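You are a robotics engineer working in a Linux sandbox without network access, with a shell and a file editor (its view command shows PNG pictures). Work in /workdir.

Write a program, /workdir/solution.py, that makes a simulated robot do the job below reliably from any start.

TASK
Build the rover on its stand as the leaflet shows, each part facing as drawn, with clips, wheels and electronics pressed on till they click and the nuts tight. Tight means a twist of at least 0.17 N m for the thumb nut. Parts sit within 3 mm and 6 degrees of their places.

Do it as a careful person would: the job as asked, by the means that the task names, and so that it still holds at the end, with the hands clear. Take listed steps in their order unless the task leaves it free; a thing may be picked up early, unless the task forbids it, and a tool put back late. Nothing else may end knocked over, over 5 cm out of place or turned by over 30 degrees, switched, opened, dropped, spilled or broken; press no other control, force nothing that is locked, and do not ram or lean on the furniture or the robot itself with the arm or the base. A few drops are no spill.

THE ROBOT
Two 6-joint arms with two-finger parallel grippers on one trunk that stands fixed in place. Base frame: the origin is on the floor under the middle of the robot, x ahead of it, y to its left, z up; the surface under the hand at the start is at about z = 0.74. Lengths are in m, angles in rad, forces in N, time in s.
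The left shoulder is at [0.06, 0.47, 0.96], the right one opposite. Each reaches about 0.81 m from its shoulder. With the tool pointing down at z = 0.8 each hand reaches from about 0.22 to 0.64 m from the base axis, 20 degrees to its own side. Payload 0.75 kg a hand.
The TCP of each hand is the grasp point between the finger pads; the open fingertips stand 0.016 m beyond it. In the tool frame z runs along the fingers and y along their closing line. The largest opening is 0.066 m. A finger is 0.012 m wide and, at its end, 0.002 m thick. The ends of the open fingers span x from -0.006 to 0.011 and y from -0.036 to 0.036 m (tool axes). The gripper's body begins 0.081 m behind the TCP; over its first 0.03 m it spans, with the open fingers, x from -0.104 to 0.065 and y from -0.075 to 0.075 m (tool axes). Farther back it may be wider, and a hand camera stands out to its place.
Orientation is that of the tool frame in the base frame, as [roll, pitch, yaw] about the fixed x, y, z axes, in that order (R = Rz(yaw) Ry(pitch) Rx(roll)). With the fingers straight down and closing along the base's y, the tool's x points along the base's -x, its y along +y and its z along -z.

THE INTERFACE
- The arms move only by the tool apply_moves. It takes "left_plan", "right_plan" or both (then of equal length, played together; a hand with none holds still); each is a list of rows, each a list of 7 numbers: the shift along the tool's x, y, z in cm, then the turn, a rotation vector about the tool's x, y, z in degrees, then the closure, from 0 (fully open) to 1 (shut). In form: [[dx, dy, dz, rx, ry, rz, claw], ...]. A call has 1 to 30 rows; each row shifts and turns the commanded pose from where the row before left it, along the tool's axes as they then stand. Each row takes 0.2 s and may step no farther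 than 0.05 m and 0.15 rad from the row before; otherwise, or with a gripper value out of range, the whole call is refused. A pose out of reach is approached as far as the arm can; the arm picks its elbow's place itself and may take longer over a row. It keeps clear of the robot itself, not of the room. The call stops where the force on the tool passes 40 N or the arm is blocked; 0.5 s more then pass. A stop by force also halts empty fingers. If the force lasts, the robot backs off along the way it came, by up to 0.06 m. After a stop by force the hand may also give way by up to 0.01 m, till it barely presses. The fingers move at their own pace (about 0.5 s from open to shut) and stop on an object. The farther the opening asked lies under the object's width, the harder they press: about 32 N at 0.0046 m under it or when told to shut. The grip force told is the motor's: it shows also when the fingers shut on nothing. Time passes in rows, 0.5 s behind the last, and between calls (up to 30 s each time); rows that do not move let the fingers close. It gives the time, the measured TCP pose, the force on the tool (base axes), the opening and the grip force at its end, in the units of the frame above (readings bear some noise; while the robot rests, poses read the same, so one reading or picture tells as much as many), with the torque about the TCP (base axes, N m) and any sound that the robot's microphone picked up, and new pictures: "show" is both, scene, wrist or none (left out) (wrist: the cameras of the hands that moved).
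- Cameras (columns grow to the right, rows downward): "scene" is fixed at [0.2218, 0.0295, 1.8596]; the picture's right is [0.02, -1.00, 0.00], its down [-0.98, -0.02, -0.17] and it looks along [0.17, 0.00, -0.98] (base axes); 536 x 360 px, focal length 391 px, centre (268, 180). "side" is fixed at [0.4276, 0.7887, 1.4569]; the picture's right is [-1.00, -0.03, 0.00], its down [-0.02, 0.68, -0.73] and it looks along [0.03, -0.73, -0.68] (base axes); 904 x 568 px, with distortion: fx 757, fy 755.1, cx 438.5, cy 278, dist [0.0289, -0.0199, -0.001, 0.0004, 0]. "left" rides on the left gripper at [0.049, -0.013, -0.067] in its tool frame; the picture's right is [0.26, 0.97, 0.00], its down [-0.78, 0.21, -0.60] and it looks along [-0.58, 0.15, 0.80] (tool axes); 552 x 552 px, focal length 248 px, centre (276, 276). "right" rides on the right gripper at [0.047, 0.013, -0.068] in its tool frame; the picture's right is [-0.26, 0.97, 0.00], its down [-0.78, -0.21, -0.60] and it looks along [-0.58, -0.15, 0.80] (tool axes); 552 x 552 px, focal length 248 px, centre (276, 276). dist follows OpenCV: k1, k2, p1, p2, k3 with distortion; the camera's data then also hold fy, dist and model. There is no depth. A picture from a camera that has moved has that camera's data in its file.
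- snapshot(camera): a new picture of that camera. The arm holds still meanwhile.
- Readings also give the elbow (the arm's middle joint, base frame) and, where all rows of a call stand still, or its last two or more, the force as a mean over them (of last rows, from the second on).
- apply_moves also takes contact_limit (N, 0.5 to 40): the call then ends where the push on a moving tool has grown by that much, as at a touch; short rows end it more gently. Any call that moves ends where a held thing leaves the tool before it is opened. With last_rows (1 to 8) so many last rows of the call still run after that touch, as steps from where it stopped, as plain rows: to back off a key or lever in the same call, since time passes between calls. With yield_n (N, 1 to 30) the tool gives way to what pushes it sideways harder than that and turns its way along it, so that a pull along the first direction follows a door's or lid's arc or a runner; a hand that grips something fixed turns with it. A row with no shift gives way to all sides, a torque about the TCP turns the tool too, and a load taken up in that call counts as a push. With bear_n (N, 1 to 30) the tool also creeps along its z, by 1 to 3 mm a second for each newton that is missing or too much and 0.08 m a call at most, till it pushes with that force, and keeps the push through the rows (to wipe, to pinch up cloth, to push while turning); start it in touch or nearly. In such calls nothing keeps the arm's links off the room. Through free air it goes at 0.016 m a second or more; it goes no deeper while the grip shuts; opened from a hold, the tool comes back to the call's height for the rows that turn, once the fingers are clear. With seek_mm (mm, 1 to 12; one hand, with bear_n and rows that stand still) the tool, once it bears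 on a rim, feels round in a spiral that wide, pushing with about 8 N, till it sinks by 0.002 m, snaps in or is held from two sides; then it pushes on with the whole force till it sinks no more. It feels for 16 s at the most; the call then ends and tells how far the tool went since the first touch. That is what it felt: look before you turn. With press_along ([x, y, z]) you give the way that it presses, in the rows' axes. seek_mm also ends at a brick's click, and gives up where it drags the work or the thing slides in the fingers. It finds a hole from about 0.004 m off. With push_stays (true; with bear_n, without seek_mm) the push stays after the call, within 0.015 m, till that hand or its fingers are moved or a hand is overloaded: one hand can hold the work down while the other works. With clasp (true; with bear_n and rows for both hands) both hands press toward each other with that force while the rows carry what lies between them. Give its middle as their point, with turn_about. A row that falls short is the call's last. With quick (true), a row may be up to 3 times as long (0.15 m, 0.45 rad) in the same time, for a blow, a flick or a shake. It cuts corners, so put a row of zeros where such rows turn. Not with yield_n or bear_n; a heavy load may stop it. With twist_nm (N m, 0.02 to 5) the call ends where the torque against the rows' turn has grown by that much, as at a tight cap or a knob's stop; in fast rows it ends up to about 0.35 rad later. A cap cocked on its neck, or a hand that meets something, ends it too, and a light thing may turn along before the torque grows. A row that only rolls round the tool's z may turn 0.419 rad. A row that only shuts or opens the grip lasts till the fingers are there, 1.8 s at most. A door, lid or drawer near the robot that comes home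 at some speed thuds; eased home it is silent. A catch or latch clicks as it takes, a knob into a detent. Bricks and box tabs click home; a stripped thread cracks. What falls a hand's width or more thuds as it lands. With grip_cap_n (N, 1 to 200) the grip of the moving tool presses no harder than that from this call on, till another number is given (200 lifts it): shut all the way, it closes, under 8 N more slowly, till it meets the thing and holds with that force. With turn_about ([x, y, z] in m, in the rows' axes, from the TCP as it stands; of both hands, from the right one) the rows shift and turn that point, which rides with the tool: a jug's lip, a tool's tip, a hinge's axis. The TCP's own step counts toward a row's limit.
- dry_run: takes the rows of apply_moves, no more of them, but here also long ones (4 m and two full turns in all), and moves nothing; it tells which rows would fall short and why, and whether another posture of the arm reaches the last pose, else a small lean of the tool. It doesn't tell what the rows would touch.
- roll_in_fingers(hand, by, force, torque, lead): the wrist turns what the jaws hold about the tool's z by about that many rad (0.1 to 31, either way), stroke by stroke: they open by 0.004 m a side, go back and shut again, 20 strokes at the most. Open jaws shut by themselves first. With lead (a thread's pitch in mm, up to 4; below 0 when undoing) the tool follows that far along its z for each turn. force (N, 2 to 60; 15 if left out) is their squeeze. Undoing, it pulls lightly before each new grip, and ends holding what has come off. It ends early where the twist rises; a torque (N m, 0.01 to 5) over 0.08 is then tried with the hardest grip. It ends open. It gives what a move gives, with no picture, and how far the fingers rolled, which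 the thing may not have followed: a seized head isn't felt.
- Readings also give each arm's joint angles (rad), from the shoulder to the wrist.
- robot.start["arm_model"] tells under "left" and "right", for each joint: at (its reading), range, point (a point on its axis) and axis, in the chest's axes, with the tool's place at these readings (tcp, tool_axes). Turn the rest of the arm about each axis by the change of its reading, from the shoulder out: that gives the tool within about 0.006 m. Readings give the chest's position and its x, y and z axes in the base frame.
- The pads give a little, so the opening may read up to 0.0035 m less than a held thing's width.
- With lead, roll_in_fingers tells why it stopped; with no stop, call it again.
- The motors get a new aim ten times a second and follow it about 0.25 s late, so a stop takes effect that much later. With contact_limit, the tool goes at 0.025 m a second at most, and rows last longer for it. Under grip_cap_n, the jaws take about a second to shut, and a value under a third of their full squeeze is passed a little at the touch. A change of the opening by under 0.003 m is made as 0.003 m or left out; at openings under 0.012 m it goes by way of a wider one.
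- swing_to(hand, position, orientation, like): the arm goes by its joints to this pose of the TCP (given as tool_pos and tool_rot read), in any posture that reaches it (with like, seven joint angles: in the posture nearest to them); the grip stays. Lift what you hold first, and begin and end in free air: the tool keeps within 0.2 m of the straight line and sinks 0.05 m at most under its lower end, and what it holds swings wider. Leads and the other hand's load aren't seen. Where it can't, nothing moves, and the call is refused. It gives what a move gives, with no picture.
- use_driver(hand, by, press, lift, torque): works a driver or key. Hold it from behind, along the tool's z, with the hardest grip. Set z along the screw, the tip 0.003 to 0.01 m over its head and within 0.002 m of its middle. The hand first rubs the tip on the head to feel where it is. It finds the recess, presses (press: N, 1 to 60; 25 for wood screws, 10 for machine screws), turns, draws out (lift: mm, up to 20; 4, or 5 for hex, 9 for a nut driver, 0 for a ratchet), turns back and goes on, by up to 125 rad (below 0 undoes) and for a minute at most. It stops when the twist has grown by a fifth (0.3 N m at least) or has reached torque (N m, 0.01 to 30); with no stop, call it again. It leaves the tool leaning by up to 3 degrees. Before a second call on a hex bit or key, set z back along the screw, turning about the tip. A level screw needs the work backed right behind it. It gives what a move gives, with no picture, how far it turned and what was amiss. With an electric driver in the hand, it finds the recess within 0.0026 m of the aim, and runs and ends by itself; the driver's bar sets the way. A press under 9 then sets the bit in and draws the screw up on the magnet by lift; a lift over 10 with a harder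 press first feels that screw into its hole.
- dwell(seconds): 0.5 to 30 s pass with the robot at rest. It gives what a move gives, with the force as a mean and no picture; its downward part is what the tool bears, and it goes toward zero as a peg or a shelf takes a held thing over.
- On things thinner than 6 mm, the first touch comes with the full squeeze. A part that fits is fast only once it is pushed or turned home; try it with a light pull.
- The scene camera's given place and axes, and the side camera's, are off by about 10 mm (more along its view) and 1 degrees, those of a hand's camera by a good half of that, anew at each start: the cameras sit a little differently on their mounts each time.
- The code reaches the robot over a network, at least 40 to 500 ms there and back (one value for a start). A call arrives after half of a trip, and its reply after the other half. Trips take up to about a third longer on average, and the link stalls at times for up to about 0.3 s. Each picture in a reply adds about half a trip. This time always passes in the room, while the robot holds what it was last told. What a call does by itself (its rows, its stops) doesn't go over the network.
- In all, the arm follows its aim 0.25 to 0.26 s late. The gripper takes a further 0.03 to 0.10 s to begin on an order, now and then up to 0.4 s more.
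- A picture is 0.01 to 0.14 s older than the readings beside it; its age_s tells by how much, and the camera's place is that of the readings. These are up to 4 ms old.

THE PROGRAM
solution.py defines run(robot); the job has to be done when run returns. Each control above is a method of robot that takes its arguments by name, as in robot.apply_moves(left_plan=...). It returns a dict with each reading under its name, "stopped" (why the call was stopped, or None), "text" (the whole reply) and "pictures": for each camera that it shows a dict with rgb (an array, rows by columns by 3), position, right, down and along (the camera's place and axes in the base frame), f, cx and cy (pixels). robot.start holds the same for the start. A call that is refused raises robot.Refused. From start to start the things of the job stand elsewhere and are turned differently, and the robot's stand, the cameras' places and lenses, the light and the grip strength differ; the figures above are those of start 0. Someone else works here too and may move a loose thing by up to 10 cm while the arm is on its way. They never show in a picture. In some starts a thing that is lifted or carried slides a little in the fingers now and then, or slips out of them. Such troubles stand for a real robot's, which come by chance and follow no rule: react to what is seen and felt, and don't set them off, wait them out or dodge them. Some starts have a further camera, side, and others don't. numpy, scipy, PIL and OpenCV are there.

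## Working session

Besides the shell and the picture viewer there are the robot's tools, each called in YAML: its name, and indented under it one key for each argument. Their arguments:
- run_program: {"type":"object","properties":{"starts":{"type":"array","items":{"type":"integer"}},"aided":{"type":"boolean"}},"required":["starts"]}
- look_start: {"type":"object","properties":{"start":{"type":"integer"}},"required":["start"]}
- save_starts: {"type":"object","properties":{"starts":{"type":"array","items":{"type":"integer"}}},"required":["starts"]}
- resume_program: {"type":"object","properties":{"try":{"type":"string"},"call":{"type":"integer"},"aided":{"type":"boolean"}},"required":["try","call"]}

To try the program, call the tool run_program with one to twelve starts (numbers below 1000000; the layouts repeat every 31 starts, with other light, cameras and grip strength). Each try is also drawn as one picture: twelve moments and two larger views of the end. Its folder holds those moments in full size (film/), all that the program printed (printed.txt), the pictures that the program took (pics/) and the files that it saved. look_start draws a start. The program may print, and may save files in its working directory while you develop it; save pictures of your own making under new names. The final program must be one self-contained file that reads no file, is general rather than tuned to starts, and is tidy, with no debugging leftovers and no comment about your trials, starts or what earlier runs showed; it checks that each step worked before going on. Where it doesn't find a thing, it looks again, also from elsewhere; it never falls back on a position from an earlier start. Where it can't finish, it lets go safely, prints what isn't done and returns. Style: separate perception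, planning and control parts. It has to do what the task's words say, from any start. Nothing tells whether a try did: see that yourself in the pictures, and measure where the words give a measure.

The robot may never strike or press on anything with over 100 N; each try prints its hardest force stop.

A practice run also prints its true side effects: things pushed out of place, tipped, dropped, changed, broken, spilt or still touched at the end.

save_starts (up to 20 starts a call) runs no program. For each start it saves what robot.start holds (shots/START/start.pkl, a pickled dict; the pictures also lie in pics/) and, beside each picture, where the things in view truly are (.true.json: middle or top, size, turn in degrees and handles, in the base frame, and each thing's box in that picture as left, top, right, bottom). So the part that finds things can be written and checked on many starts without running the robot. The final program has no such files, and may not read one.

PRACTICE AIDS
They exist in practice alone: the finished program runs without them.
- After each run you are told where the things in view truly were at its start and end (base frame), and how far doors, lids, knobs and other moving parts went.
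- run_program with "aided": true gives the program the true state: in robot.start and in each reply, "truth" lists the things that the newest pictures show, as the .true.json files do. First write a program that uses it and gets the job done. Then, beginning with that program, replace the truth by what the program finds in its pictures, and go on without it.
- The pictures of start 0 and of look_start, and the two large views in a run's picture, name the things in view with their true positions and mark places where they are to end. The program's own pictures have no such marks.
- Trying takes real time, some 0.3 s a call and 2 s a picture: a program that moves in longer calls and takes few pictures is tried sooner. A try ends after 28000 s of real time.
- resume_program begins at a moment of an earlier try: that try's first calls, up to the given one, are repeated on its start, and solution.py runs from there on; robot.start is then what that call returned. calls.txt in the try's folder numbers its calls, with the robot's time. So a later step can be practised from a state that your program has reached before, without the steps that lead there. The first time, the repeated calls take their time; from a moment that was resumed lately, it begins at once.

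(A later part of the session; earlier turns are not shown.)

run_program:
  starts: [35,45,46,47,49,51,52,53]

```text
start 35: the program ran to its end; ended at 3266 s after 1236 calls; force stops 0; side effects: none; picture: runs/038_start35/film.png
truly, at the start (base frame, m): rover chassis middle [0.45, 0.162, 0.784], turned -90.0 degrees; upper deck middle [0.455, -0.257, 0.768], turned -97.0 degrees; rover battery middle [0.321, -0.035, 0.75], turned -51.0 degrees; rover motor middle [0.274, 0.098, 0.751], turned 10.0 degrees; rover motor middle [0.3, -0.144, 0.751], turned 171.0 degrees; tall spacer middle [0.318, 0.207, 0.761], turned -65.0 degrees; tall spacer middle [0.303, 0.255, 0.761], turned 36.0 degrees; tall spacer middle [0.347, 0.058, 0.761], turned -65.0 degrees; tall spacer middle [0.497, 0.374, 0.761], turned 78.0 degrees; rover wheel middle [0.242, 0.176, 0.776], turned 143.0 degrees; motor clip middle [0.435, 0.069, 0.748], turned -67.0 degrees; rover wheel middle [0.267, -0.402, 0.776], turned -1.0 degrees; motor clip middle [0.249, -0.221, 0.748], turned 2.0 degrees; thumb nut middle [0.401, -0.151, 0.746], turned 175.0 degrees; thumb nut middle [0.667, -0.387, 0.746], turned -120.0 degrees; thumb nut middle [0.486, -0.468, 0.746], turned 171.0 degrees
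truly, at the end (base frame, m): rover chassis middle [0.425, -0.05, 0.804], turned -90.0 degrees; upper deck middle [0.425, -0.05, 0.842], turned -90.0 degrees; rover battery middle [0.388, -0.05, 0.794], turned 89.0 degrees; rover motor middle [0.451, -0.002, 0.795], turned 90.0 degrees; rover motor middle [0.451, -0.097, 0.795], turned 90.0 degrees; tall spacer middle [0.353, -0.088, 0.805], turned 107.0 degrees; tall spacer middle [0.353, -0.011, 0.805], turned -128.0 degrees; tall spacer middle [0.498, -0.093, 0.805], turned -80.0 degrees; tall spacer middle [0.498, -0.007, 0.805], turned -135.0 degrees; rover wheel middle [0.475, 0.018, 0.795], turned 174.0 degrees; motor clip middle [0.447, -0.088, 0.802], turned 90.0 degrees; rover wheel middle [0.474, -0.118, 0.795], turned 3.0 degrees; motor clip middle [0.448, -0.011, 0.802], turned 90.0 degrees; thumb nut middle [0.499, -0.007, 0.836], turned 78.0 degrees; thumb nut middle [0.353, -0.087, 0.836], turned 95.0 degrees; thumb nut middle [0.498, -0.093, 0.836], turned 30.0 degrees
Trouble: the thumb nut is not properly between the fingers
The rover is built.

start 45: the program ran to its end; ended at 2627 s after 1046 calls; force stops 0; side effects: none; picture: runs/038_start45/film.png
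truly, at the start (base frame, m): rover chassis middle [0.424, 0.156, 0.784], turned -84.0 degrees; upper deck middle [0.423, -0.257, 0.768], turned -103.0 degrees; rover battery middle [0.549, -0.057, 0.75], turned 106.0 degrees; rover motor middle [0.276, 0.041, 0.751], turned 4.0 degrees; rover motor middle [0.299, -0.112, 0.751], turned 163.0 degrees; tall spacer middle [0.299, 0.266, 0.761], turned 26.0 degrees; tall spacer middle [0.527, 0.275, 0.761], turned 155.0 degrees; tall spacer middle [0.402, 0.067, 0.761], turned 107.0 degrees; tall spacer middle [0.516, 0.363, 0.761], turned 46.0 degrees; rover wheel middle [0.233, 0.282, 0.776], turned 170.0 degrees; motor clip middle [0.571, 0.077, 0.748], turned -41.0 degrees; rover wheel middle [0.264, -0.292, 0.776], turned -9.0 degrees; motor clip middle [0.503, -0.146, 0.748], turned 150.0 degrees; thumb nut middle [0.423, -0.129, 0.746], turned -146.0 degrees; thumb nut middle [0.533, -0.378, 0.746], turned 13.0 degrees; thumb nut middle [0.594, -0.352, 0.746], turned -84.0 degrees
truly, at the end (base frame, m): rover chassis middle [0.425, -0.05, 0.804], turned -90.0 degrees; upper deck middle [0.424, -0.05, 0.842], turned -90.0 degrees; rover battery middle [0.387, -0.05, 0.794], turned -90.0 degrees; rover motor middle [0.451, -0.002, 0.795], turned 90.0 degrees; rover motor middle [0.452, -0.098, 0.795], turned 89.0 degrees; tall spacer middle [0.353, -0.088, 0.805], turned -164.0 degrees; tall spacer middle [0.353, -0.012, 0.805], turned -39.0 degrees; tall spacer middle [0.499, -0.093, 0.805], turned 93.0 degrees; tall spacer middle [0.498, -0.007, 0.805], turned -177.0 degrees; rover wheel middle [0.475, -0.118, 0.794], turned -11.0 degrees; motor clip middle [0.448, -0.089, 0.802], turned 89.0 degrees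; rover wheel middle [0.475, 0.018, 0.794], turned -2.0 degrees; motor clip middle [0.447, -0.011, 0.802], turned 89.0 degrees; thumb nut middle [0.498, -0.007, 0.836], turned 159.0 degrees; thumb nut middle [0.499, -0.093, 0.836], turned 78.0 degrees; thumb nut middle [0.354, -0.088, 0.836], turned -142.0 degrees
Trouble: the arm was stopped on its way
Trouble: the arm was stopped
Trouble: no thumb nut can be brought to its seat
Trouble: no thumb nut can be brought to its seat
Trouble: no thumb nut can be brought to its seat
Trouble: no thumb nut can be brought to its seat
Trouble: no thumb nut can be brought to its seat
Trouble: no thumb nut can be brought to its seat
Trouble: no thumb nut can be brought to its seat
Trouble: no thumb nut can be brought to its seat
Trouble: no thumb nut can be brought to its seat
Not done: thumb nut, board, beacon, sensor

start 46: the program ran to its end; ended at 3440 s after 1065 calls; force stops 0; side effects: none; picture: runs/038_start46/film.png
truly, at the start (base frame, m): rover chassis middle [0.451, 0.219, 0.784], turned -91.0 degrees; upper deck middle [0.581, -0.305, 0.756], turned 119.0 degrees; rover battery middle [0.537, 0.394, 0.75], turned 57.0 degrees; rover motor middle [0.253, 0.086, 0.751], turned -4.0 degrees; rover motor middle [0.302, -0.023, 0.751], turned -164.0 degrees; tall spacer middle [0.318, 0.12, 0.761], turned -69.0 degrees; tall spacer middle [0.325, 0.423, 0.761], turned 12.0 degrees; tall spacer middle [0.519, -0.002, 0.761], turned -92.0 degrees; tall spacer middle [0.4, 0.131, 0.761], turned 104.0 degrees; rover wheel middle [0.238, 0.389, 0.776], turned -161.0 degrees; motor clip middle [0.244, 0.328, 0.748], turned -92.0 degrees; rover wheel middle [0.245, -0.28, 0.776], turned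 -20.0 degrees; motor clip middle [0.395, -0.038, 0.748], turned -101.0 degrees; thumb nut middle [0.327, -0.217, 0.746], turned 37.0 degrees; thumb nut middle [0.596, -0.087, 0.746], turned -45.0 degrees; thumb nut middle [0.328, -0.358, 0.746], turned -6.0 degrees
truly, at the end (base frame, m): rover chassis middle [0.356, 0.1, 0.794], turned -57.0 degrees; upper deck middle [0.581, -0.305, 0.756], turned 119.0 degrees; rover battery middle [0.29, 0.024, 0.75], turned -48.0 degrees; rover motor middle [0.354, 0.152, 0.775], turned 158.0 degrees; rover motor middle [0.237, -0.027, 0.76], turned -49.0 degrees; tall spacer middle [0.329, 0.133, 0.746], turned 66.0 degrees; tall spacer middle [0.325, 0.423, 0.761], turned 12.0 degrees; tall spacer middle [0.278, -0.095, 0.761], turned 80.0 degrees; tall spacer middle [0.412, 0.12, 0.746], turned 52.0 degrees; rover wheel middle [0.362, 0.182, 0.774], turned 176.0 degrees; motor clip middle [0.238, -0.009, 0.762], turned 131.0 degrees; rover wheel middle [0.265, -0.024, 0.772], turned -7.0 degrees; motor clip middle [0.354, 0.144, 0.784], turned 123.0 degrees; thumb nut middle [0.327, -0.217, 0.746], turned 37.0 degrees; thumb nut middle [0.596, -0.087, 0.746], turned -45.0 degrees; thumb nut middle [0.328, -0.358, 0.746], turned -6.0 degrees
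Trouble: the motor is not where it was
Trouble: the wheel does not go home in its seat
Trouble: the wheel is not where it was
Trouble: the wheel is not properly between the fingers
Trouble: no wheel can be brought to its seat
Trouble: the wheel is not properly between the fingers
Trouble: no wheel can be brought to its seat
Trouble: no wheel can be brought to its seat
Trouble: no wheel can be brought to its seat
Trouble: no wheel can be brought to its seat
Not done: wheel, spacer, spacer, spacer, spacer, upper deck, thumb nut, thumb nut, thumb nut, thumb nut, board, beacon, sensor

start 47: the program ran to its end; ended at 2198 s after 807 calls; force stops 3, the hardest at 40 N; side effects: none; picture: runs/038_start47/film.png
truly, at the start (base frame, m): rover chassis middle [0.409, 0.321, 0.784], turned -85.0 degrees; upper deck middle [0.52, -0.231, 0.763], turned -173.0 degrees; rover battery middle [0.301, 0.512, 0.75], turned -120.0 degrees; rover motor middle [0.281, 0.214, 0.751], turned 33.0 degrees; rover motor middle [0.29, 0.12, 0.751], turned -163.0 degrees; tall spacer middle [0.543, 0.402, 0.761], turned 174.0 degrees; tall spacer middle [0.506, 0.191, 0.761], turned 176.0 degrees; tall spacer middle [0.544, 0.077, 0.761], turned 42.0 degrees; tall spacer middle [0.485, 0.498, 0.769], turned 52.0 degrees; rover wheel middle [0.3, 0.433, 0.776], turned -178.0 degrees; motor clip middle [0.279, 0.35, 0.748], turned -18.0 degrees; rover wheel middle [0.242, -0.122, 0.776], turned -7.0 degrees; motor clip middle [0.553, 0.191, 0.748], turned 125.0 degrees; thumb nut middle [0.567, -0.173, 0.747], turned -2.0 degrees; thumb nut middle [0.34, -0.108, 0.746], turned 11.0 degrees; thumb nut middle [0.311, 0.047, 0.746], turned -80.0 degrees
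truly, at the end (base frame, m): rover chassis middle [0.425, 0.099, 0.804], turned -89.0 degrees; upper deck middle [0.52, -0.231, 0.763], turned -173.0 degrees; rover battery middle [0.387, 0.099, 0.794], turned 90.0 degrees; rover motor middle [0.451, 0.147, 0.795], turned 91.0 degrees; rover motor middle [0.328, 0.119, 0.76], turned 168.0 degrees; tall spacer middle [0.543, 0.402, 0.761], turned 174.0 degrees; tall spacer middle [0.341, 0.016, 0.761], turned 149.0 degrees; tall spacer middle [0.544, 0.077, 0.761], turned 42.0 degrees; tall spacer middle [0.485, 0.498, 0.769], turned 52.0 degrees; rover wheel middle [0.474, 0.168, 0.794], turned 177.0 degrees; motor clip middle [0.447, 0.138, 0.802], turned 91.0 degrees; rover wheel middle [0.307, 0.099, 0.772], turned -154.0 degrees; motor clip middle [0.318, 0.02, 0.758], turned -10.0 degrees; thumb nut middle [0.567, -0.173, 0.747], turned -2.0 degrees; thumb nut middle [0.34, -0.108, 0.746], turned 11.0 degrees; thumb nut middle [0.23, 0.056, 0.746], turned -77.0 degrees
Trouble: the arm was stopped
Trouble: the arm was stopped
Trouble: the arm was stopped
Trouble: the wheel has shifted in the fingers
Trouble: the wheel is not where it was
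Trouble: no wheel can be brought to its seat
Trouble: no wheel can be brought to its seat
Trouble: no wheel can be brought to its seat
Trouble: no wheel can be brought to its seat
Not done: wheel, spacer, spacer, spacer, spacer, upper deck, thumb nut, thumb nut, thumb nut, thumb nut, board, beacon, sensor

start 49: the program ran to its end; ended at 3333 s after 1130 calls; force stops 0; side effects: none; picture: runs/038_start49/film.png
truly, at the start (base frame, m): rover chassis middle [0.442, 0.24, 0.784], turned -89.0 degrees; upper deck middle [0.622, -0.288, 0.763], turned -16.0 degrees; rover battery middle [0.522, 0.122, 0.75], turned 35.0 degrees; rover motor middle [0.329, 0.135, 0.751], turned 18.0 degrees; rover motor middle [0.363, -0.01, 0.751], turned 132.0 degrees; tall spacer middle [0.25, 0.175, 0.761], turned -144.0 degrees; tall spacer middle [0.37, 0.319, 0.761], turned -111.0 degrees; tall spacer middle [0.565, 0.294, 0.761], turned 101.0 degrees; tall spacer middle [0.309, 0.419, 0.761], turned -141.0 degrees; rover wheel middle [0.243, 0.282, 0.776], turned 163.0 degrees; motor clip middle [0.315, 0.321, 0.748], turned 96.0 degrees; rover wheel middle [0.235, -0.307, 0.776], turned -17.0 degrees; motor clip middle [0.539, -0.018, 0.748], turned 100.0 degrees; thumb nut middle [0.453, -0.283, 0.746], turned 18.0 degrees; thumb nut middle [0.674, -0.334, 0.747], turned -135.0 degrees; thumb nut middle [0.325, -0.155, 0.746], turned -119.0 degrees
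truly, at the end (base frame, m): rover chassis middle [0.425, 0.049, 0.804], turned -89.0 degrees; upper deck middle [0.622, -0.288, 0.763], turned -16.0 degrees; rover battery middle [0.388, 0.048, 0.794], turned 91.0 degrees; rover motor middle [0.45, 0.098, 0.795], turned 92.0 degrees; rover motor middle [0.452, 0.001, 0.795], turned 91.0 degrees; tall spacer middle [0.25, 0.175, 0.761], turned -144.0 degrees; tall spacer middle [0.37, 0.319, 0.761], turned -111.0 degrees; tall spacer middle [0.565, 0.294, 0.761], turned 101.0 degrees; tall spacer middle [0.309, 0.419, 0.761], turned -141.0 degrees; rover wheel middle [0.473, 0.119, 0.795], turned 179.0 degrees; motor clip middle [0.447, 0.088, 0.802], turned 91.0 degrees; rover wheel middle [0.476, -0.018, 0.792], turned 25.0 degrees; motor clip middle [0.448, 0.009, 0.805], turned 91.0 degrees; thumb nut middle [0.453, -0.283, 0.746], turned 18.0 degrees; thumb nut middle [0.674, -0.334, 0.747], turned -135.0 degrees; thumb nut middle [0.325, -0.155, 0.746], turned -119.0 degrees
Trouble: the arm was stopped on its way
Trouble: the arm was stopped
Trouble: the wheel is not properly between the fingers
Trouble: the wheel is not properly between the fingers
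Trouble: the wheel is not properly between the fingers
Trouble: the wheel is not properly between the fingers
Trouble: the wheel is not properly between the fingers
Trouble: the wheel is not properly between the fingers
Trouble: the wheel is not properly between the fingers
Trouble: the wheel is not properly between the fingers
Trouble: the wheel is not properly between the fingers
Not done: wheel, spacer, spacer, spacer, spacer, upper deck, thumb nut, thumb nut, thumb nut, thumb nut, board, beacon, sensor

start 51: the program ran to its end; ended at 3219 s after 1188 calls; force stops 0; side effects: none; picture: runs/038_start51/film.png
truly, at the start (base frame, m): rover chassis middle [0.413, 0.266, 0.784], turned -97.0 degrees; upper deck middle [0.494, -0.1, 0.765], turned 163.0 degrees; rover battery middle [0.396, 0.505, 0.75], turned 27.0 degrees; rover motor middle [0.268, 0.139, 0.751], turned -12.0 degrees; rover motor middle [0.252, -0.008, 0.751], turned 144.0 degrees; tall spacer middle [0.236, 0.449, 0.761], turned -106.0 degrees; tall spacer middle [0.527, 0.041, 0.761], turned -171.0 degrees; tall spacer middle [0.572, 0.387, 0.761], turned 38.0 degrees; tall spacer middle [0.468, 0.132, 0.761], turned -139.0 degrees; rover wheel middle [0.26, 0.268, 0.776], turned -167.0 degrees; motor clip middle [0.337, 0.07, 0.748], turned 8.0 degrees; rover wheel middle [0.262, -0.288, 0.776], turned 2.0 degrees; motor clip middle [0.546, 0.109, 0.748], turned 15.0 degrees; thumb nut middle [0.602, -0.21, 0.746], turned 92.0 degrees; thumb nut middle [0.332, -0.285, 0.746], turned -47.0 degrees; thumb nut middle [0.378, -0.436, 0.746], turned 63.0 degrees
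truly, at the end (base frame, m): rover chassis middle [0.425, 0.051, 0.804], turned -90.0 degrees; upper deck middle [0.425, 0.051, 0.842], turned -90.0 degrees; rover battery middle [0.387, 0.05, 0.794], turned -90.0 degrees; rover motor middle [0.451, 0.098, 0.795], turned 90.0 degrees; rover motor middle [0.451, 0.003, 0.795], turned 90.0 degrees; tall spacer middle [0.354, 0.089, 0.805], turned -151.0 degrees; tall spacer middle [0.354, 0.012, 0.805], turned 157.0 degrees; tall spacer middle [0.499, 0.093, 0.805], turned 165.0 degrees; tall spacer middle [0.498, 0.007, 0.805], turned 68.0 degrees; rover wheel middle [0.475, 0.119, 0.794], turned 174.0 degrees; motor clip middle [0.448, 0.089, 0.802], turned 91.0 degrees; rover wheel middle [0.475, -0.018, 0.794], turned 5.0 degrees; motor clip middle [0.447, 0.011, 0.802], turned 91.0 degrees; thumb nut middle [0.353, 0.013, 0.836], turned 153.0 degrees; thumb nut middle [0.498, 0.007, 0.836], turned 124.0 degrees; thumb nut middle [0.499, 0.093, 0.836], turned 155.0 degrees
Trouble: the thumb nut has slipped
Trouble: the thumb nut has slipped
The rover is built.

start 52: the program ran to its end; ended at 3200 s after 1147 calls; force stops 0; side effects: none; picture: runs/038_start52/film.png
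truly, at the start (base frame, m): rover chassis middle [0.482, 0.261, 0.784], turned -108.0 degrees; upper deck middle [0.582, -0.05, 0.767], turned 20.0 degrees; rover battery middle [0.374, 0.576, 0.75], turned 84.0 degrees; rover motor middle [0.297, 0.229, 0.751], turned 6.0 degrees; rover motor middle [0.395, 0.037, 0.751], turned 150.0 degrees; tall spacer middle [0.55, 0.586, 0.761], turned -58.0 degrees; tall spacer middle [0.662, 0.384, 0.761], turned 68.0 degrees; tall spacer middle [0.567, 0.419, 0.761], turned -156.0 degrees; tall spacer middle [0.716, 0.359, 0.761], turned 123.0 degrees; rover wheel middle [0.316, 0.443, 0.776], turned 179.0 degrees; motor clip middle [0.372, 0.378, 0.748], turned 166.0 degrees; rover wheel middle [0.359, -0.243, 0.776], turned 16.0 degrees; motor clip middle [0.365, -0.113, 0.748], turned -74.0 degrees; thumb nut middle [0.678, -0.246, 0.746], turned -129.0 degrees; thumb nut middle [0.33, -0.173, 0.746], turned -33.0 degrees; thumb nut middle [0.368, -0.061, 0.746], turned 126.0 degrees
truly, at the end (base frame, m): rover chassis middle [0.475, 0.1, 0.804], turned -90.0 degrees; upper deck middle [0.311, -0.013, 0.756], turned 141.0 degrees; rover battery middle [0.438, 0.1, 0.794], turned -90.0 degrees; rover motor middle [0.501, 0.148, 0.795], turned 91.0 degrees; rover motor middle [0.501, 0.052, 0.795], turned 90.0 degrees; tall spacer middle [0.55, 0.586, 0.761], turned -58.0 degrees; tall spacer middle [0.662, 0.384, 0.761], turned 68.0 degrees; tall spacer middle [0.567, 0.419, 0.761], turned -156.0 degrees; tall spacer middle [0.716, 0.359, 0.761], turned 123.0 degrees; rover wheel middle [0.524, 0.169, 0.794], turned 173.0 degrees; motor clip middle [0.497, 0.139, 0.802], turned 92.0 degrees; rover wheel middle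 [0.525, 0.032, 0.792], turned 10.0 degrees; motor clip middle [0.497, 0.06, 0.804], turned 90.0 degrees; thumb nut middle [0.678, -0.246, 0.746], turned -129.0 degrees; thumb nut middle [0.33, -0.173, 0.746], turned -33.0 degrees; thumb nut middle [0.368, -0.061, 0.746], turned 126.0 degrees
Trouble: the motor is not where it was
Trouble: the wheel is not in its seat
Trouble: no wheel can be brought to its seat
Trouble: no wheel can be brought to its seat
Trouble: no wheel can be brought to its seat
Trouble: no wheel can be brought to its seat
Trouble: no wheel can be brought to its seat
Trouble: no wheel can be brought to its seat
Trouble: no wheel can be brought to its seat
Trouble: no wheel can be brought to its seat
Not done: wheel, spacer, spacer, spacer, spacer, upper deck, thumb nut, thumb nut, thumb nut, thumb nut, board, beacon, sensor

start 53: the program ran to its end; ended at 499 s after 151 calls; force stops 0; side effects: rover motor left is still touched; picture: runs/038_start53/film.png
truly, at the start (base frame, m): rover chassis middle [0.5, 0.122, 0.784], turned -92.0 degrees; upper deck middle [0.479, -0.251, 0.768], turned -177.0 degrees; rover battery middle [0.338, 0.205, 0.75], turned 78.0 degrees; rover motor middle [0.248, -0.016, 0.751], turned 20.0 degrees; rover motor middle [0.248, -0.093, 0.751], turned 147.0 degrees; tall spacer middle [0.354, 0.038, 0.761], turned 118.0 degrees; tall spacer middle [0.223, 0.245, 0.761], turned -6.0 degrees; tall spacer middle [0.513, 0.337, 0.761], turned 180.0 degrees; tall spacer middle [0.288, 0.245, 0.761], turned 103.0 degrees; rover wheel middle [0.327, 0.299, 0.776], turned 159.0 degrees; motor clip middle [0.524, -0.109, 0.748], turned -93.0 degrees; rover wheel middle [0.246, -0.312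, 0.776], turned -25.0 degrees; motor clip middle [0.27, -0.232, 0.748], turned 147.0 degrees; thumb nut middle [0.563, -0.176, 0.746], turned 86.0 degrees; thumb nut middle [0.649, -0.295, 0.746], turned -33.0 degrees; thumb nut middle [0.581, -0.425, 0.746], turned 157.0 degrees
truly, at the end (base frame, m): rover chassis middle [0.424, -0.053, 0.808], turned -90.0 degrees; upper deck middle [0.479, -0.251, 0.768], turned -177.0 degrees; rover battery middle [0.387, -0.052, 0.798], turned -90.0 degrees; rover motor middle [0.331, -0.003, 0.776], turned 40.0 degrees; rover motor middle [0.248, -0.093, 0.751], turned 147.0 degrees; tall spacer middle [0.354, 0.038, 0.761], turned 118.0 degrees; tall spacer middle [0.223, 0.245, 0.761], turned -6.0 degrees; tall spacer middle [0.513, 0.337, 0.761], turned 180.0 degrees; tall spacer middle [0.288, 0.245, 0.761], turned 103.0 degrees; rover wheel middle [0.327, 0.299, 0.776], turned 159.0 degrees; motor clip middle [0.334, -0.2, 0.748], turned -179.0 degrees; rover wheel middle [0.246, -0.312, 0.776], turned -25.0 degrees; motor clip middle [0.27, -0.232, 0.748], turned 147.0 degrees; thumb nut middle [0.563, -0.176, 0.746], turned 86.0 degrees; thumb nut middle [0.649, -0.295, 0.746], turned -33.0 degrees; thumb nut middle [0.581, -0.425, 0.746], turned 157.0 degrees
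Trouble: the motor is not where it was
Trouble: no free way
Trouble: no free way
Trouble: no free way
Trouble: no free way
Trouble: no free way
Trouble: no free way
Trouble: no free way
Trouble: no free way
Trouble: no free way
Trouble: no free way
Trouble: no free way
Not done: motor, motor, clip, clip, wheel, wheel, spacer, spacer, spacer, spacer, upper deck, thumb nut, thumb nut, thumb nut, thumb nut, board, beacon, sensor
```

```bash
cd /workdir; ls; ls runs | tail -12; wc -l src/*.py
```

```text
build.sh
dev
pics
res.py
res.sh
runs
shots
solution.py
src
start0
stocks
tmp
034_start23
035_start23
036_start23
037_start23
038_start35
038_start45
038_start46
038_start47
038_start49
038_start51
038_start52
038_start53
   214 src/a_geometry.py
   262 src/b_models.py
   118 src/b_zrobot.py
   364 src/c_vision.py
   315 src/d_map.py
   203 src/e_finder.py
   139 src/f_planning.py
   273 src/f_transfer.py
   208 src/g_control.py
   135 src/h_job.py
   282 src/i_handling.py
   181 src/j_build.py
  2694 total
```

```bash
cd /workdir; cat src/i_handling.py
```

```text
class Fitting:
    """A held part on its way into a seat."""

    def __init__(self, visit, host):
        self.arm, self.load, self.seat, self.host = visit.arm, visit.arm.held, visit.stop.seat, host
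        self.within = inv(host.T) @ self.load.kind.nearest(host.T @ self.seat.T, visit.T @ self.load.T)
        self.way = host.T[:3, :3] @ self.seat.way
        self.tips, self.planned = apply(inv(self.within) @ self.seat.T, self.seat.tips), visit.T

    def tip(self):
        """The middle of the points that touch first, in the tool's frame."""
        return apply(self.load.T, self.tips.mean(0))

    def aim(self, short, aside=0, turn=0.0):
        """The tool's pose with the part so far short of home, shifted aside and turned about its way."""
        home = self.host.T @ self.within
        return pose(aside - self.way * short) @ spin(turn * self.way, apply(home, self.tips.mean(0))) @ home @ inv(self.load.T)

    def strayed(self):
        """Whether the part has shifted so much in the fingers that the hand would leave its planned way."""
        miss = gap(self.planned @ pose(PAD), self.aim(0) @ pose(PAD))
        return norm(miss[:3]) > 9 or norm(miss[3:]) > 12 * DEG

    def misses(self):
        return apply(self.host.T @ self.within, self.tips) - apply(self.arm.tool() @ self.load.T, self.tips)

    def short(self):
        """How far the hindmost tip is from home."""
        return (self.misses() @ self.way).max()

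    def aside(self):
        miss = self.misses().mean(0)
        return self.way * (self.way @ miss) - miss


class Handler(Station):
    """Takes parts up and puts them down or into their seats."""

    def pinpoint(self, picture, part):
        """Makes sure that a part is where the map has it, or finds it close by."""
        poses = [spin(angle * DEG * EZ, part.middle()) @ part.T for angle in (0, -12, 12)]
        others = [other for other in self.world.parts if other is not part]
        results = []
        for T in [part.T] + [T for _, T in match_poses(picture, part.shape, poses, 12, others)[:2]]:
            trial = Part(part.kind, T)
            fit = Fit([(picture, trial)], [Finder.tie(trial)], others).run(6, 400)
            results.append((fit.quality(trial)[0] + 0.05 * (T is part.T), trial.T))
        quality, T = max(results, key=lambda entry: entry[0])
        shift = np.abs(apply(T, part.shape.corners) - apply(part.kind.nearest(part.T, T), part.shape.corners)).max()
        note("pinpoint", part.kind.name, round(quality, 2), round(shift, 1))  #D
        if quality < 0.35:
            part.absences = 9
            raise Trouble(f"the {part.kind.name} is not where it was")
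        if shift > 2.5:
            self.world.moved(part, T)

    def take(self, visit, part):
        arm, grasp, grip = visit.arm, visit.grasp, inv(part.T) @ visit.T
        square = inv(part.T) @ part.kind.nearest(part.T, visit.T @ inv(grasp.T)) @ grasp.T
        arm.set_opening(grasp.opening)
        self.go(arm, straight(arm.chain, visit.T, 40 * EZ)[-1], still=2, show="wrist")
        picture = arm.picture()
        self.pinpoint(picture, part)
        self.world.observe(picture, part, True)
        note_look(self, arm, picture, part)  #D
        arm.close_in(part.T @ grip, PAD, -EZ, [16], show="wrist")
        self.look(arm, part)
        arm.close_in(part.T @ grip, PAD, -EZ, [10, 4, 0])
        note("at grasp", apply(part.T @ grip, PAD) - apply(arm.tool(), PAD))  #D
        arm.set_opening(0, show="wrist")
        if abs(arm.opening - grasp.width + 1.5) > 4:
            arm.set_opening(grasp.opening)
            part.absences = 9
            raise Trouble(f"the {part.kind.name} is not properly between the fingers")
        self.world.remove(part)
        arm.held = Load(part.kind, inv(arm.tool()) @ part.T, square, grasp.width)
        arm.held.settle(arm.picture(), self.world.parts)
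        arm.glide(pose(1.2 * visit.stop.out) @ arm.tool(), show="wrist")
        self.look(arm)

    def let_go(self, arm, opening, seat=None, levels=None):
        """Opens the fingers and lifts the hand. Returns the part that it leaves."""
        arm.relax()
        part = Part(arm.held.kind, arm.tool() @ arm.held.T, seat, levels)
        arm.set_opening(opening)
        arm.held = None
        self.world.parts.append(part)
        arm.glide(pose(35 * EZ) @ arm.tool(), show="wrist")
        return part

    def park(self, visit):
        arm = visit.arm
        goal = arm.held.kind.nearest(visit.stop.T, visit.T @ arm.held.T)
        self.go(arm, straight(arm.chain, goal @ inv(arm.held.T), 18 * EZ)[-1], still=2, show="wrist")
        self.look(arm)
        arm.close_in(goal @ inv(arm.held.T), PAD, -EZ, [6])
        arm.glide(pose(-2 * EZ) @ goal @ inv(arm.held.T))
        part = self.let_go(arm, visit.grasp.opening)
        part.T = part.kind.settled(part.T)
        picture = arm.picture()
        self.pinpoint(picture, part)
        self.world.observe(picture, part, True)
        note_look(self, arm, picture, part)  #D

    def rehearse(self, visit):
        """Looks at a host with the empty hand, from where a large load will hide it."""
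        arm, seat = visit.arm, visit.stop.seat
        arm.set_opening(visit.grasp.opening)
        self.go(arm, straight(arm.chain, visit.T, (seat.depth + 8) * EZ)[-1], still=2, show="wrist")
        self.look(arm, self.world.of(seat.host)[0], True)

    def unload(self, arm):
        """Lays a load down as it hangs in the fingers, and looks how it came to lie."""
        T = plan_unloading(self.world, arm)
        if T is None:
            raise Trouble(f"there is no room to lay the {arm.held.kind.name} down")
        self.go(arm, arm.chain.solve(pose(20 * EZ) @ T))
        arm.close_in(T, PAD, -EZ, [10, 4, 0])
        part = self.let_go(arm, arm.opening + 12)
        self.world.remove(part)
        self.search_around(part.middle())

    def enter(self, fitting, aside, turn):
        """Nears a seat and feels whether the held part goes in."""
        arm, depth, way = fitting.arm, fitting.seat.depth, fitting.way
        arm.close_in(fitting.aim(depth, aside, turn), fitting.tip(), way, [11, 7], show="wrist")
        self.look(arm, fitting.host)
        self.check_pose(fitting)
        arm.close_in(fitting.aim(depth, aside, turn), fitting.tip(), way, [4.5, 2])
        note("before", fitting.misses().mean(0), gap(arm.tool(), fitting.aim(depth))[3:] / DEG)  #D
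        arm.glide(fitting.aim(depth - 7, aside, turn), step=2.5, show="wrist")
        self.look(arm, fitting.host)
        note("probe", aside, round(turn / DEG, 1), fitting.misses().mean(0), fitting.misses() @ way, arm.force)  #D
        return fitting.short() < depth - 2.3

    @staticmethod
    def check_pose(fitting):
        if fitting.strayed():
            raise Trouble(f"the {fitting.seat.kind.name} has shifted in the fingers")

    def slide(self, fitting):
        """Moves a part that has entered its seat on, as far as it goes without force. Returns whether that is home."""
        end = fitting.seat.slack - 2 if fitting.seat.fix == "screw" else 0
        while fitting.short() > end + 1 and not fitting.arm.clicked():
            short = fitting.short()
            fitting.arm.glide(fitting.aim(max(short - 12, end - 3), fitting.aside()), step=3, show="wrist")
            self.look(fitting.arm, fitting.host)
            note("advance", fitting.misses().mean(0), fitting.misses() @ fitting.way, fitting.arm.force)  #D
            if fitting.short() > short - 2:
                break
        return fitting.short() < fitting.seat.slack

    def press(self, fitting):
        """Pushes harder and harder till the part clicks or something gives way."""
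        arm, seat = fitting.arm, fitting.seat
        arm.aim, rest, start = arm.reading, arm.posture(), apply(arm.tool(), PAD)
        for force in (6, 9, 12, 16, 20, 25):
            if arm.clicked() or norm(apply(arm.tool(), PAD) - start) > seat.slack + 2:
                break
            arm.follow([rest], 2, push=force * fitting.host.T[:3, :3] @ (seat.way + seat.lean))
            note("push", force, arm.force, apply(arm.tool(), PAD) - start)  #D

    def back_out(self, fitting):
        """Draws the held part straight out of its seat."""
        arm = fitting.arm
        arm.glide(pose(fitting.way * min(fitting.short() - fitting.seat.depth - 16, 0)) @ arm.tool(), show="wrist")

    def insert(self, fitting):
        """Brings a held part home in its seat, trying places around the likeliest one."""
        arm, seat, presses = fitting.arm, fitting.seat, 0
        for aside, turn in search_pattern(fitting.way, norm(np.ptp(fitting.tips, axis=0))):
            if self.enter(fitting, aside, turn) and self.slide(fitting):
                if seat.fix != "click":
                    return
                self.press(fitting)
                presses += 1
            if seat.fix == "click" and arm.clicked():
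                return
            if presses == 2:
                break
            self.back_out(fitting)
            self.look(arm, fitting.host, True)
        arm.held.refused = True
        seat.failures.append(arm.tool())
        raise Trouble(f"the {seat.kind.name} does not go home in its seat")

    def misfit(self, part, pictures):
        """How well pictures show a part near its seat, its pose, and how far off that is as a share of what is allowed."""
        host, others = self.world.of(part.seat.host)[0], [other for other in self.world.parts if other is not part]
        home, results = part.kind.nearest(host.T @ part.seat.T, part.T), []
        for T, reach, favour in ((home, 3, 0.05), (part.T, 8, 0)):
            trial = Part(part.kind, T)
            fit = Fit([(picture, trial) for picture in pictures], [Tie(trial, reach / 2, reach * 0.6 * DEG)], others).run(reach, 400)
            results.append((fit.quality(trial)[0] + favour, trial.T))
        quality, T = max(results, key=lambda entry: entry[0])
        miss = gap(home, part.kind.nearest(T, home))
        note("misfit", part.kind.name, len(pictures), round(quality, 2), miss * [1, 1, 1, 57, 57, 57])  #D
        return quality, T, max(norm(miss[:3]) / 3, norm(miss[3:]) / (6 * DEG))

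    def confirm(self, arm, part):
        """Makes sure that a part that was let go sits in its seat; in doubt it looks from two more sides."""
        host = self.world.of(part.seat.host)[0]
        pictures = [self.look(arm, host, True)[0]]
        quality, T, share = self.misfit(part, pictures)
        if quality < 0.42 or share > 0.7:
            outward = unit((part.middle() - arm.chain.shoulder) * [1, 1, 0])
            for side in SIDES:
                picture = self.view(arm, part.middle(), 140, unit(0.5 * outward + 0.6 * side * np.cross(EZ, outward) - EZ))
                if picture:
                    self.world.observe(picture, host, True)
                    note_look(self, arm, picture, host)  #D
                    pictures.append(picture)
            quality, T, share = self.misfit(part, pictures)
        if quality < 0.33:
            self.world.remove(part)
            self.search_around(part.middle())
            raise Trouble(f"the {part.kind.name} is not in its seat")
        if share > 1:
            part.levels = [T]
            self.world.moved(part, T)
            raise Trouble(f"the {part.kind.name} sits askew")

    def mount(self, visit):
        arm, seat, host = visit.arm, visit.stop.seat, self.world.of(visit.stop.seat.host)[0]
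        fitting, arm.sounds = Fitting(visit, host), ""
        self.check_pose(fitting)
        self.go(arm, straight(arm.chain, fitting.aim(seat.depth + 12), 10 * EZ)[-1], still=2, show="wrist")
        self.look(arm, host, True)
        self.check_pose(fitting)
        try:
            self.insert(fitting)
        except Trouble:
            if arm.gripping() and not arm.clicked():
                arm.relax()
                self.back_out(fitting)
                raise
        note("seated", fitting.misses().mean(0))  #D
        part = self.let_go(arm, visit.grasp.opening, seat, [host.T @ seat.T])
        if seat.fix == "screw":
            self.look(arm, host, True)
        else:
            self.confirm(arm, part)
            part.fast = seat.fix == "drop" or arm.clicked()

    def regrip(self, arm, nut, height, path):
        """Takes the open fingers along a path over a nut on its post, and shuts them on it at the end."""
        arm.glide(*(pose((height + 11) * EZ) @ nut.T @ tool for tool in path), step=5, turn=0.15, show="wrist")
        self.look(arm, nut)
        arm.close_in(pose(height * EZ) @ nut.T @ path[-1], PAD, -EZ, [4, 0])
        note("regrip", apply(pose(height * EZ) @ nut.T @ path[-1], PAD) - apply(arm.tool(), PAD))  #D
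        arm.set_opening(0)
        if abs(arm.opening - 22.6) > 2.5:
            raise Trouble("the thumb nut is not properly between the fingers")

    def screw(self, nut):
        """Turns a nut down its post till the twist rises, tightens it, and feels once more that it holds."""
        arm, stroke = plan_stroke(self.world, self.arms, nut)
        if arm is None:
            raise Trouble("no hand can turn the thumb nut")
        arm.set_opening(32)
        self.go(arm, straight(arm.chain, nut.T @ stroke[0], 25 * EZ)[-1], still=2, show="wrist")
        self.look(arm, nut, True)
        arm.close_in(nut.T @ stroke[0], PAD, -EZ, [19])
        stage, at = 0, 0
        while stage < 3:
            if nut.turned > 1.6 * THREAD_TURN:
                raise Trouble("the thumb nut does not get tight")
            height = max(THREAD_TURN - nut.turned, 0) * THREAD_LEAD + (nut.levels[0] - nut.T)[2, 3] - 0.5
            self.regrip(arm, nut, height, stroke[at::-1])
            poses = pose((height - 1) * EZ) @ nut.T @ stroke[1:]
            stalled = arm.wind(poses[:5], TIGHT_TWIST) if stage == 1 else arm.wind(poses, SEATED_TWIST)
            at = int(np.argmin([norm(gap(nut.T @ tool, arm.tool())[3:]) for tool in stroke]))
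            nut.turned += at * STROKE_STEP
            stage = stage + 1 if stage == 1 or stalled and nut.turned > 0.8 * THREAD_TURN else 0
            note("turn", round(nut.turned, 1), stalled, stage, at, apply(pose(height * EZ) @ nut.T @ stroke[at], PAD) - apply(arm.tool(), PAD), round(arm.opening, 1), [(t['yaw'], t['centre'][2]) for t in arm.reply.get('truth', []) if 'nut' in t['name'] and norm(t['centre'][:2] - nut.T[:2, 3] / 1000) < 0.02])  #D
            arm.set_opening(32)
        arm.glide(pose(30 * EZ) @ arm.tool(), show="wrist")
        self.look(arm, nut)
        self.confirm(arm, nut)
        nut.fast = True
```

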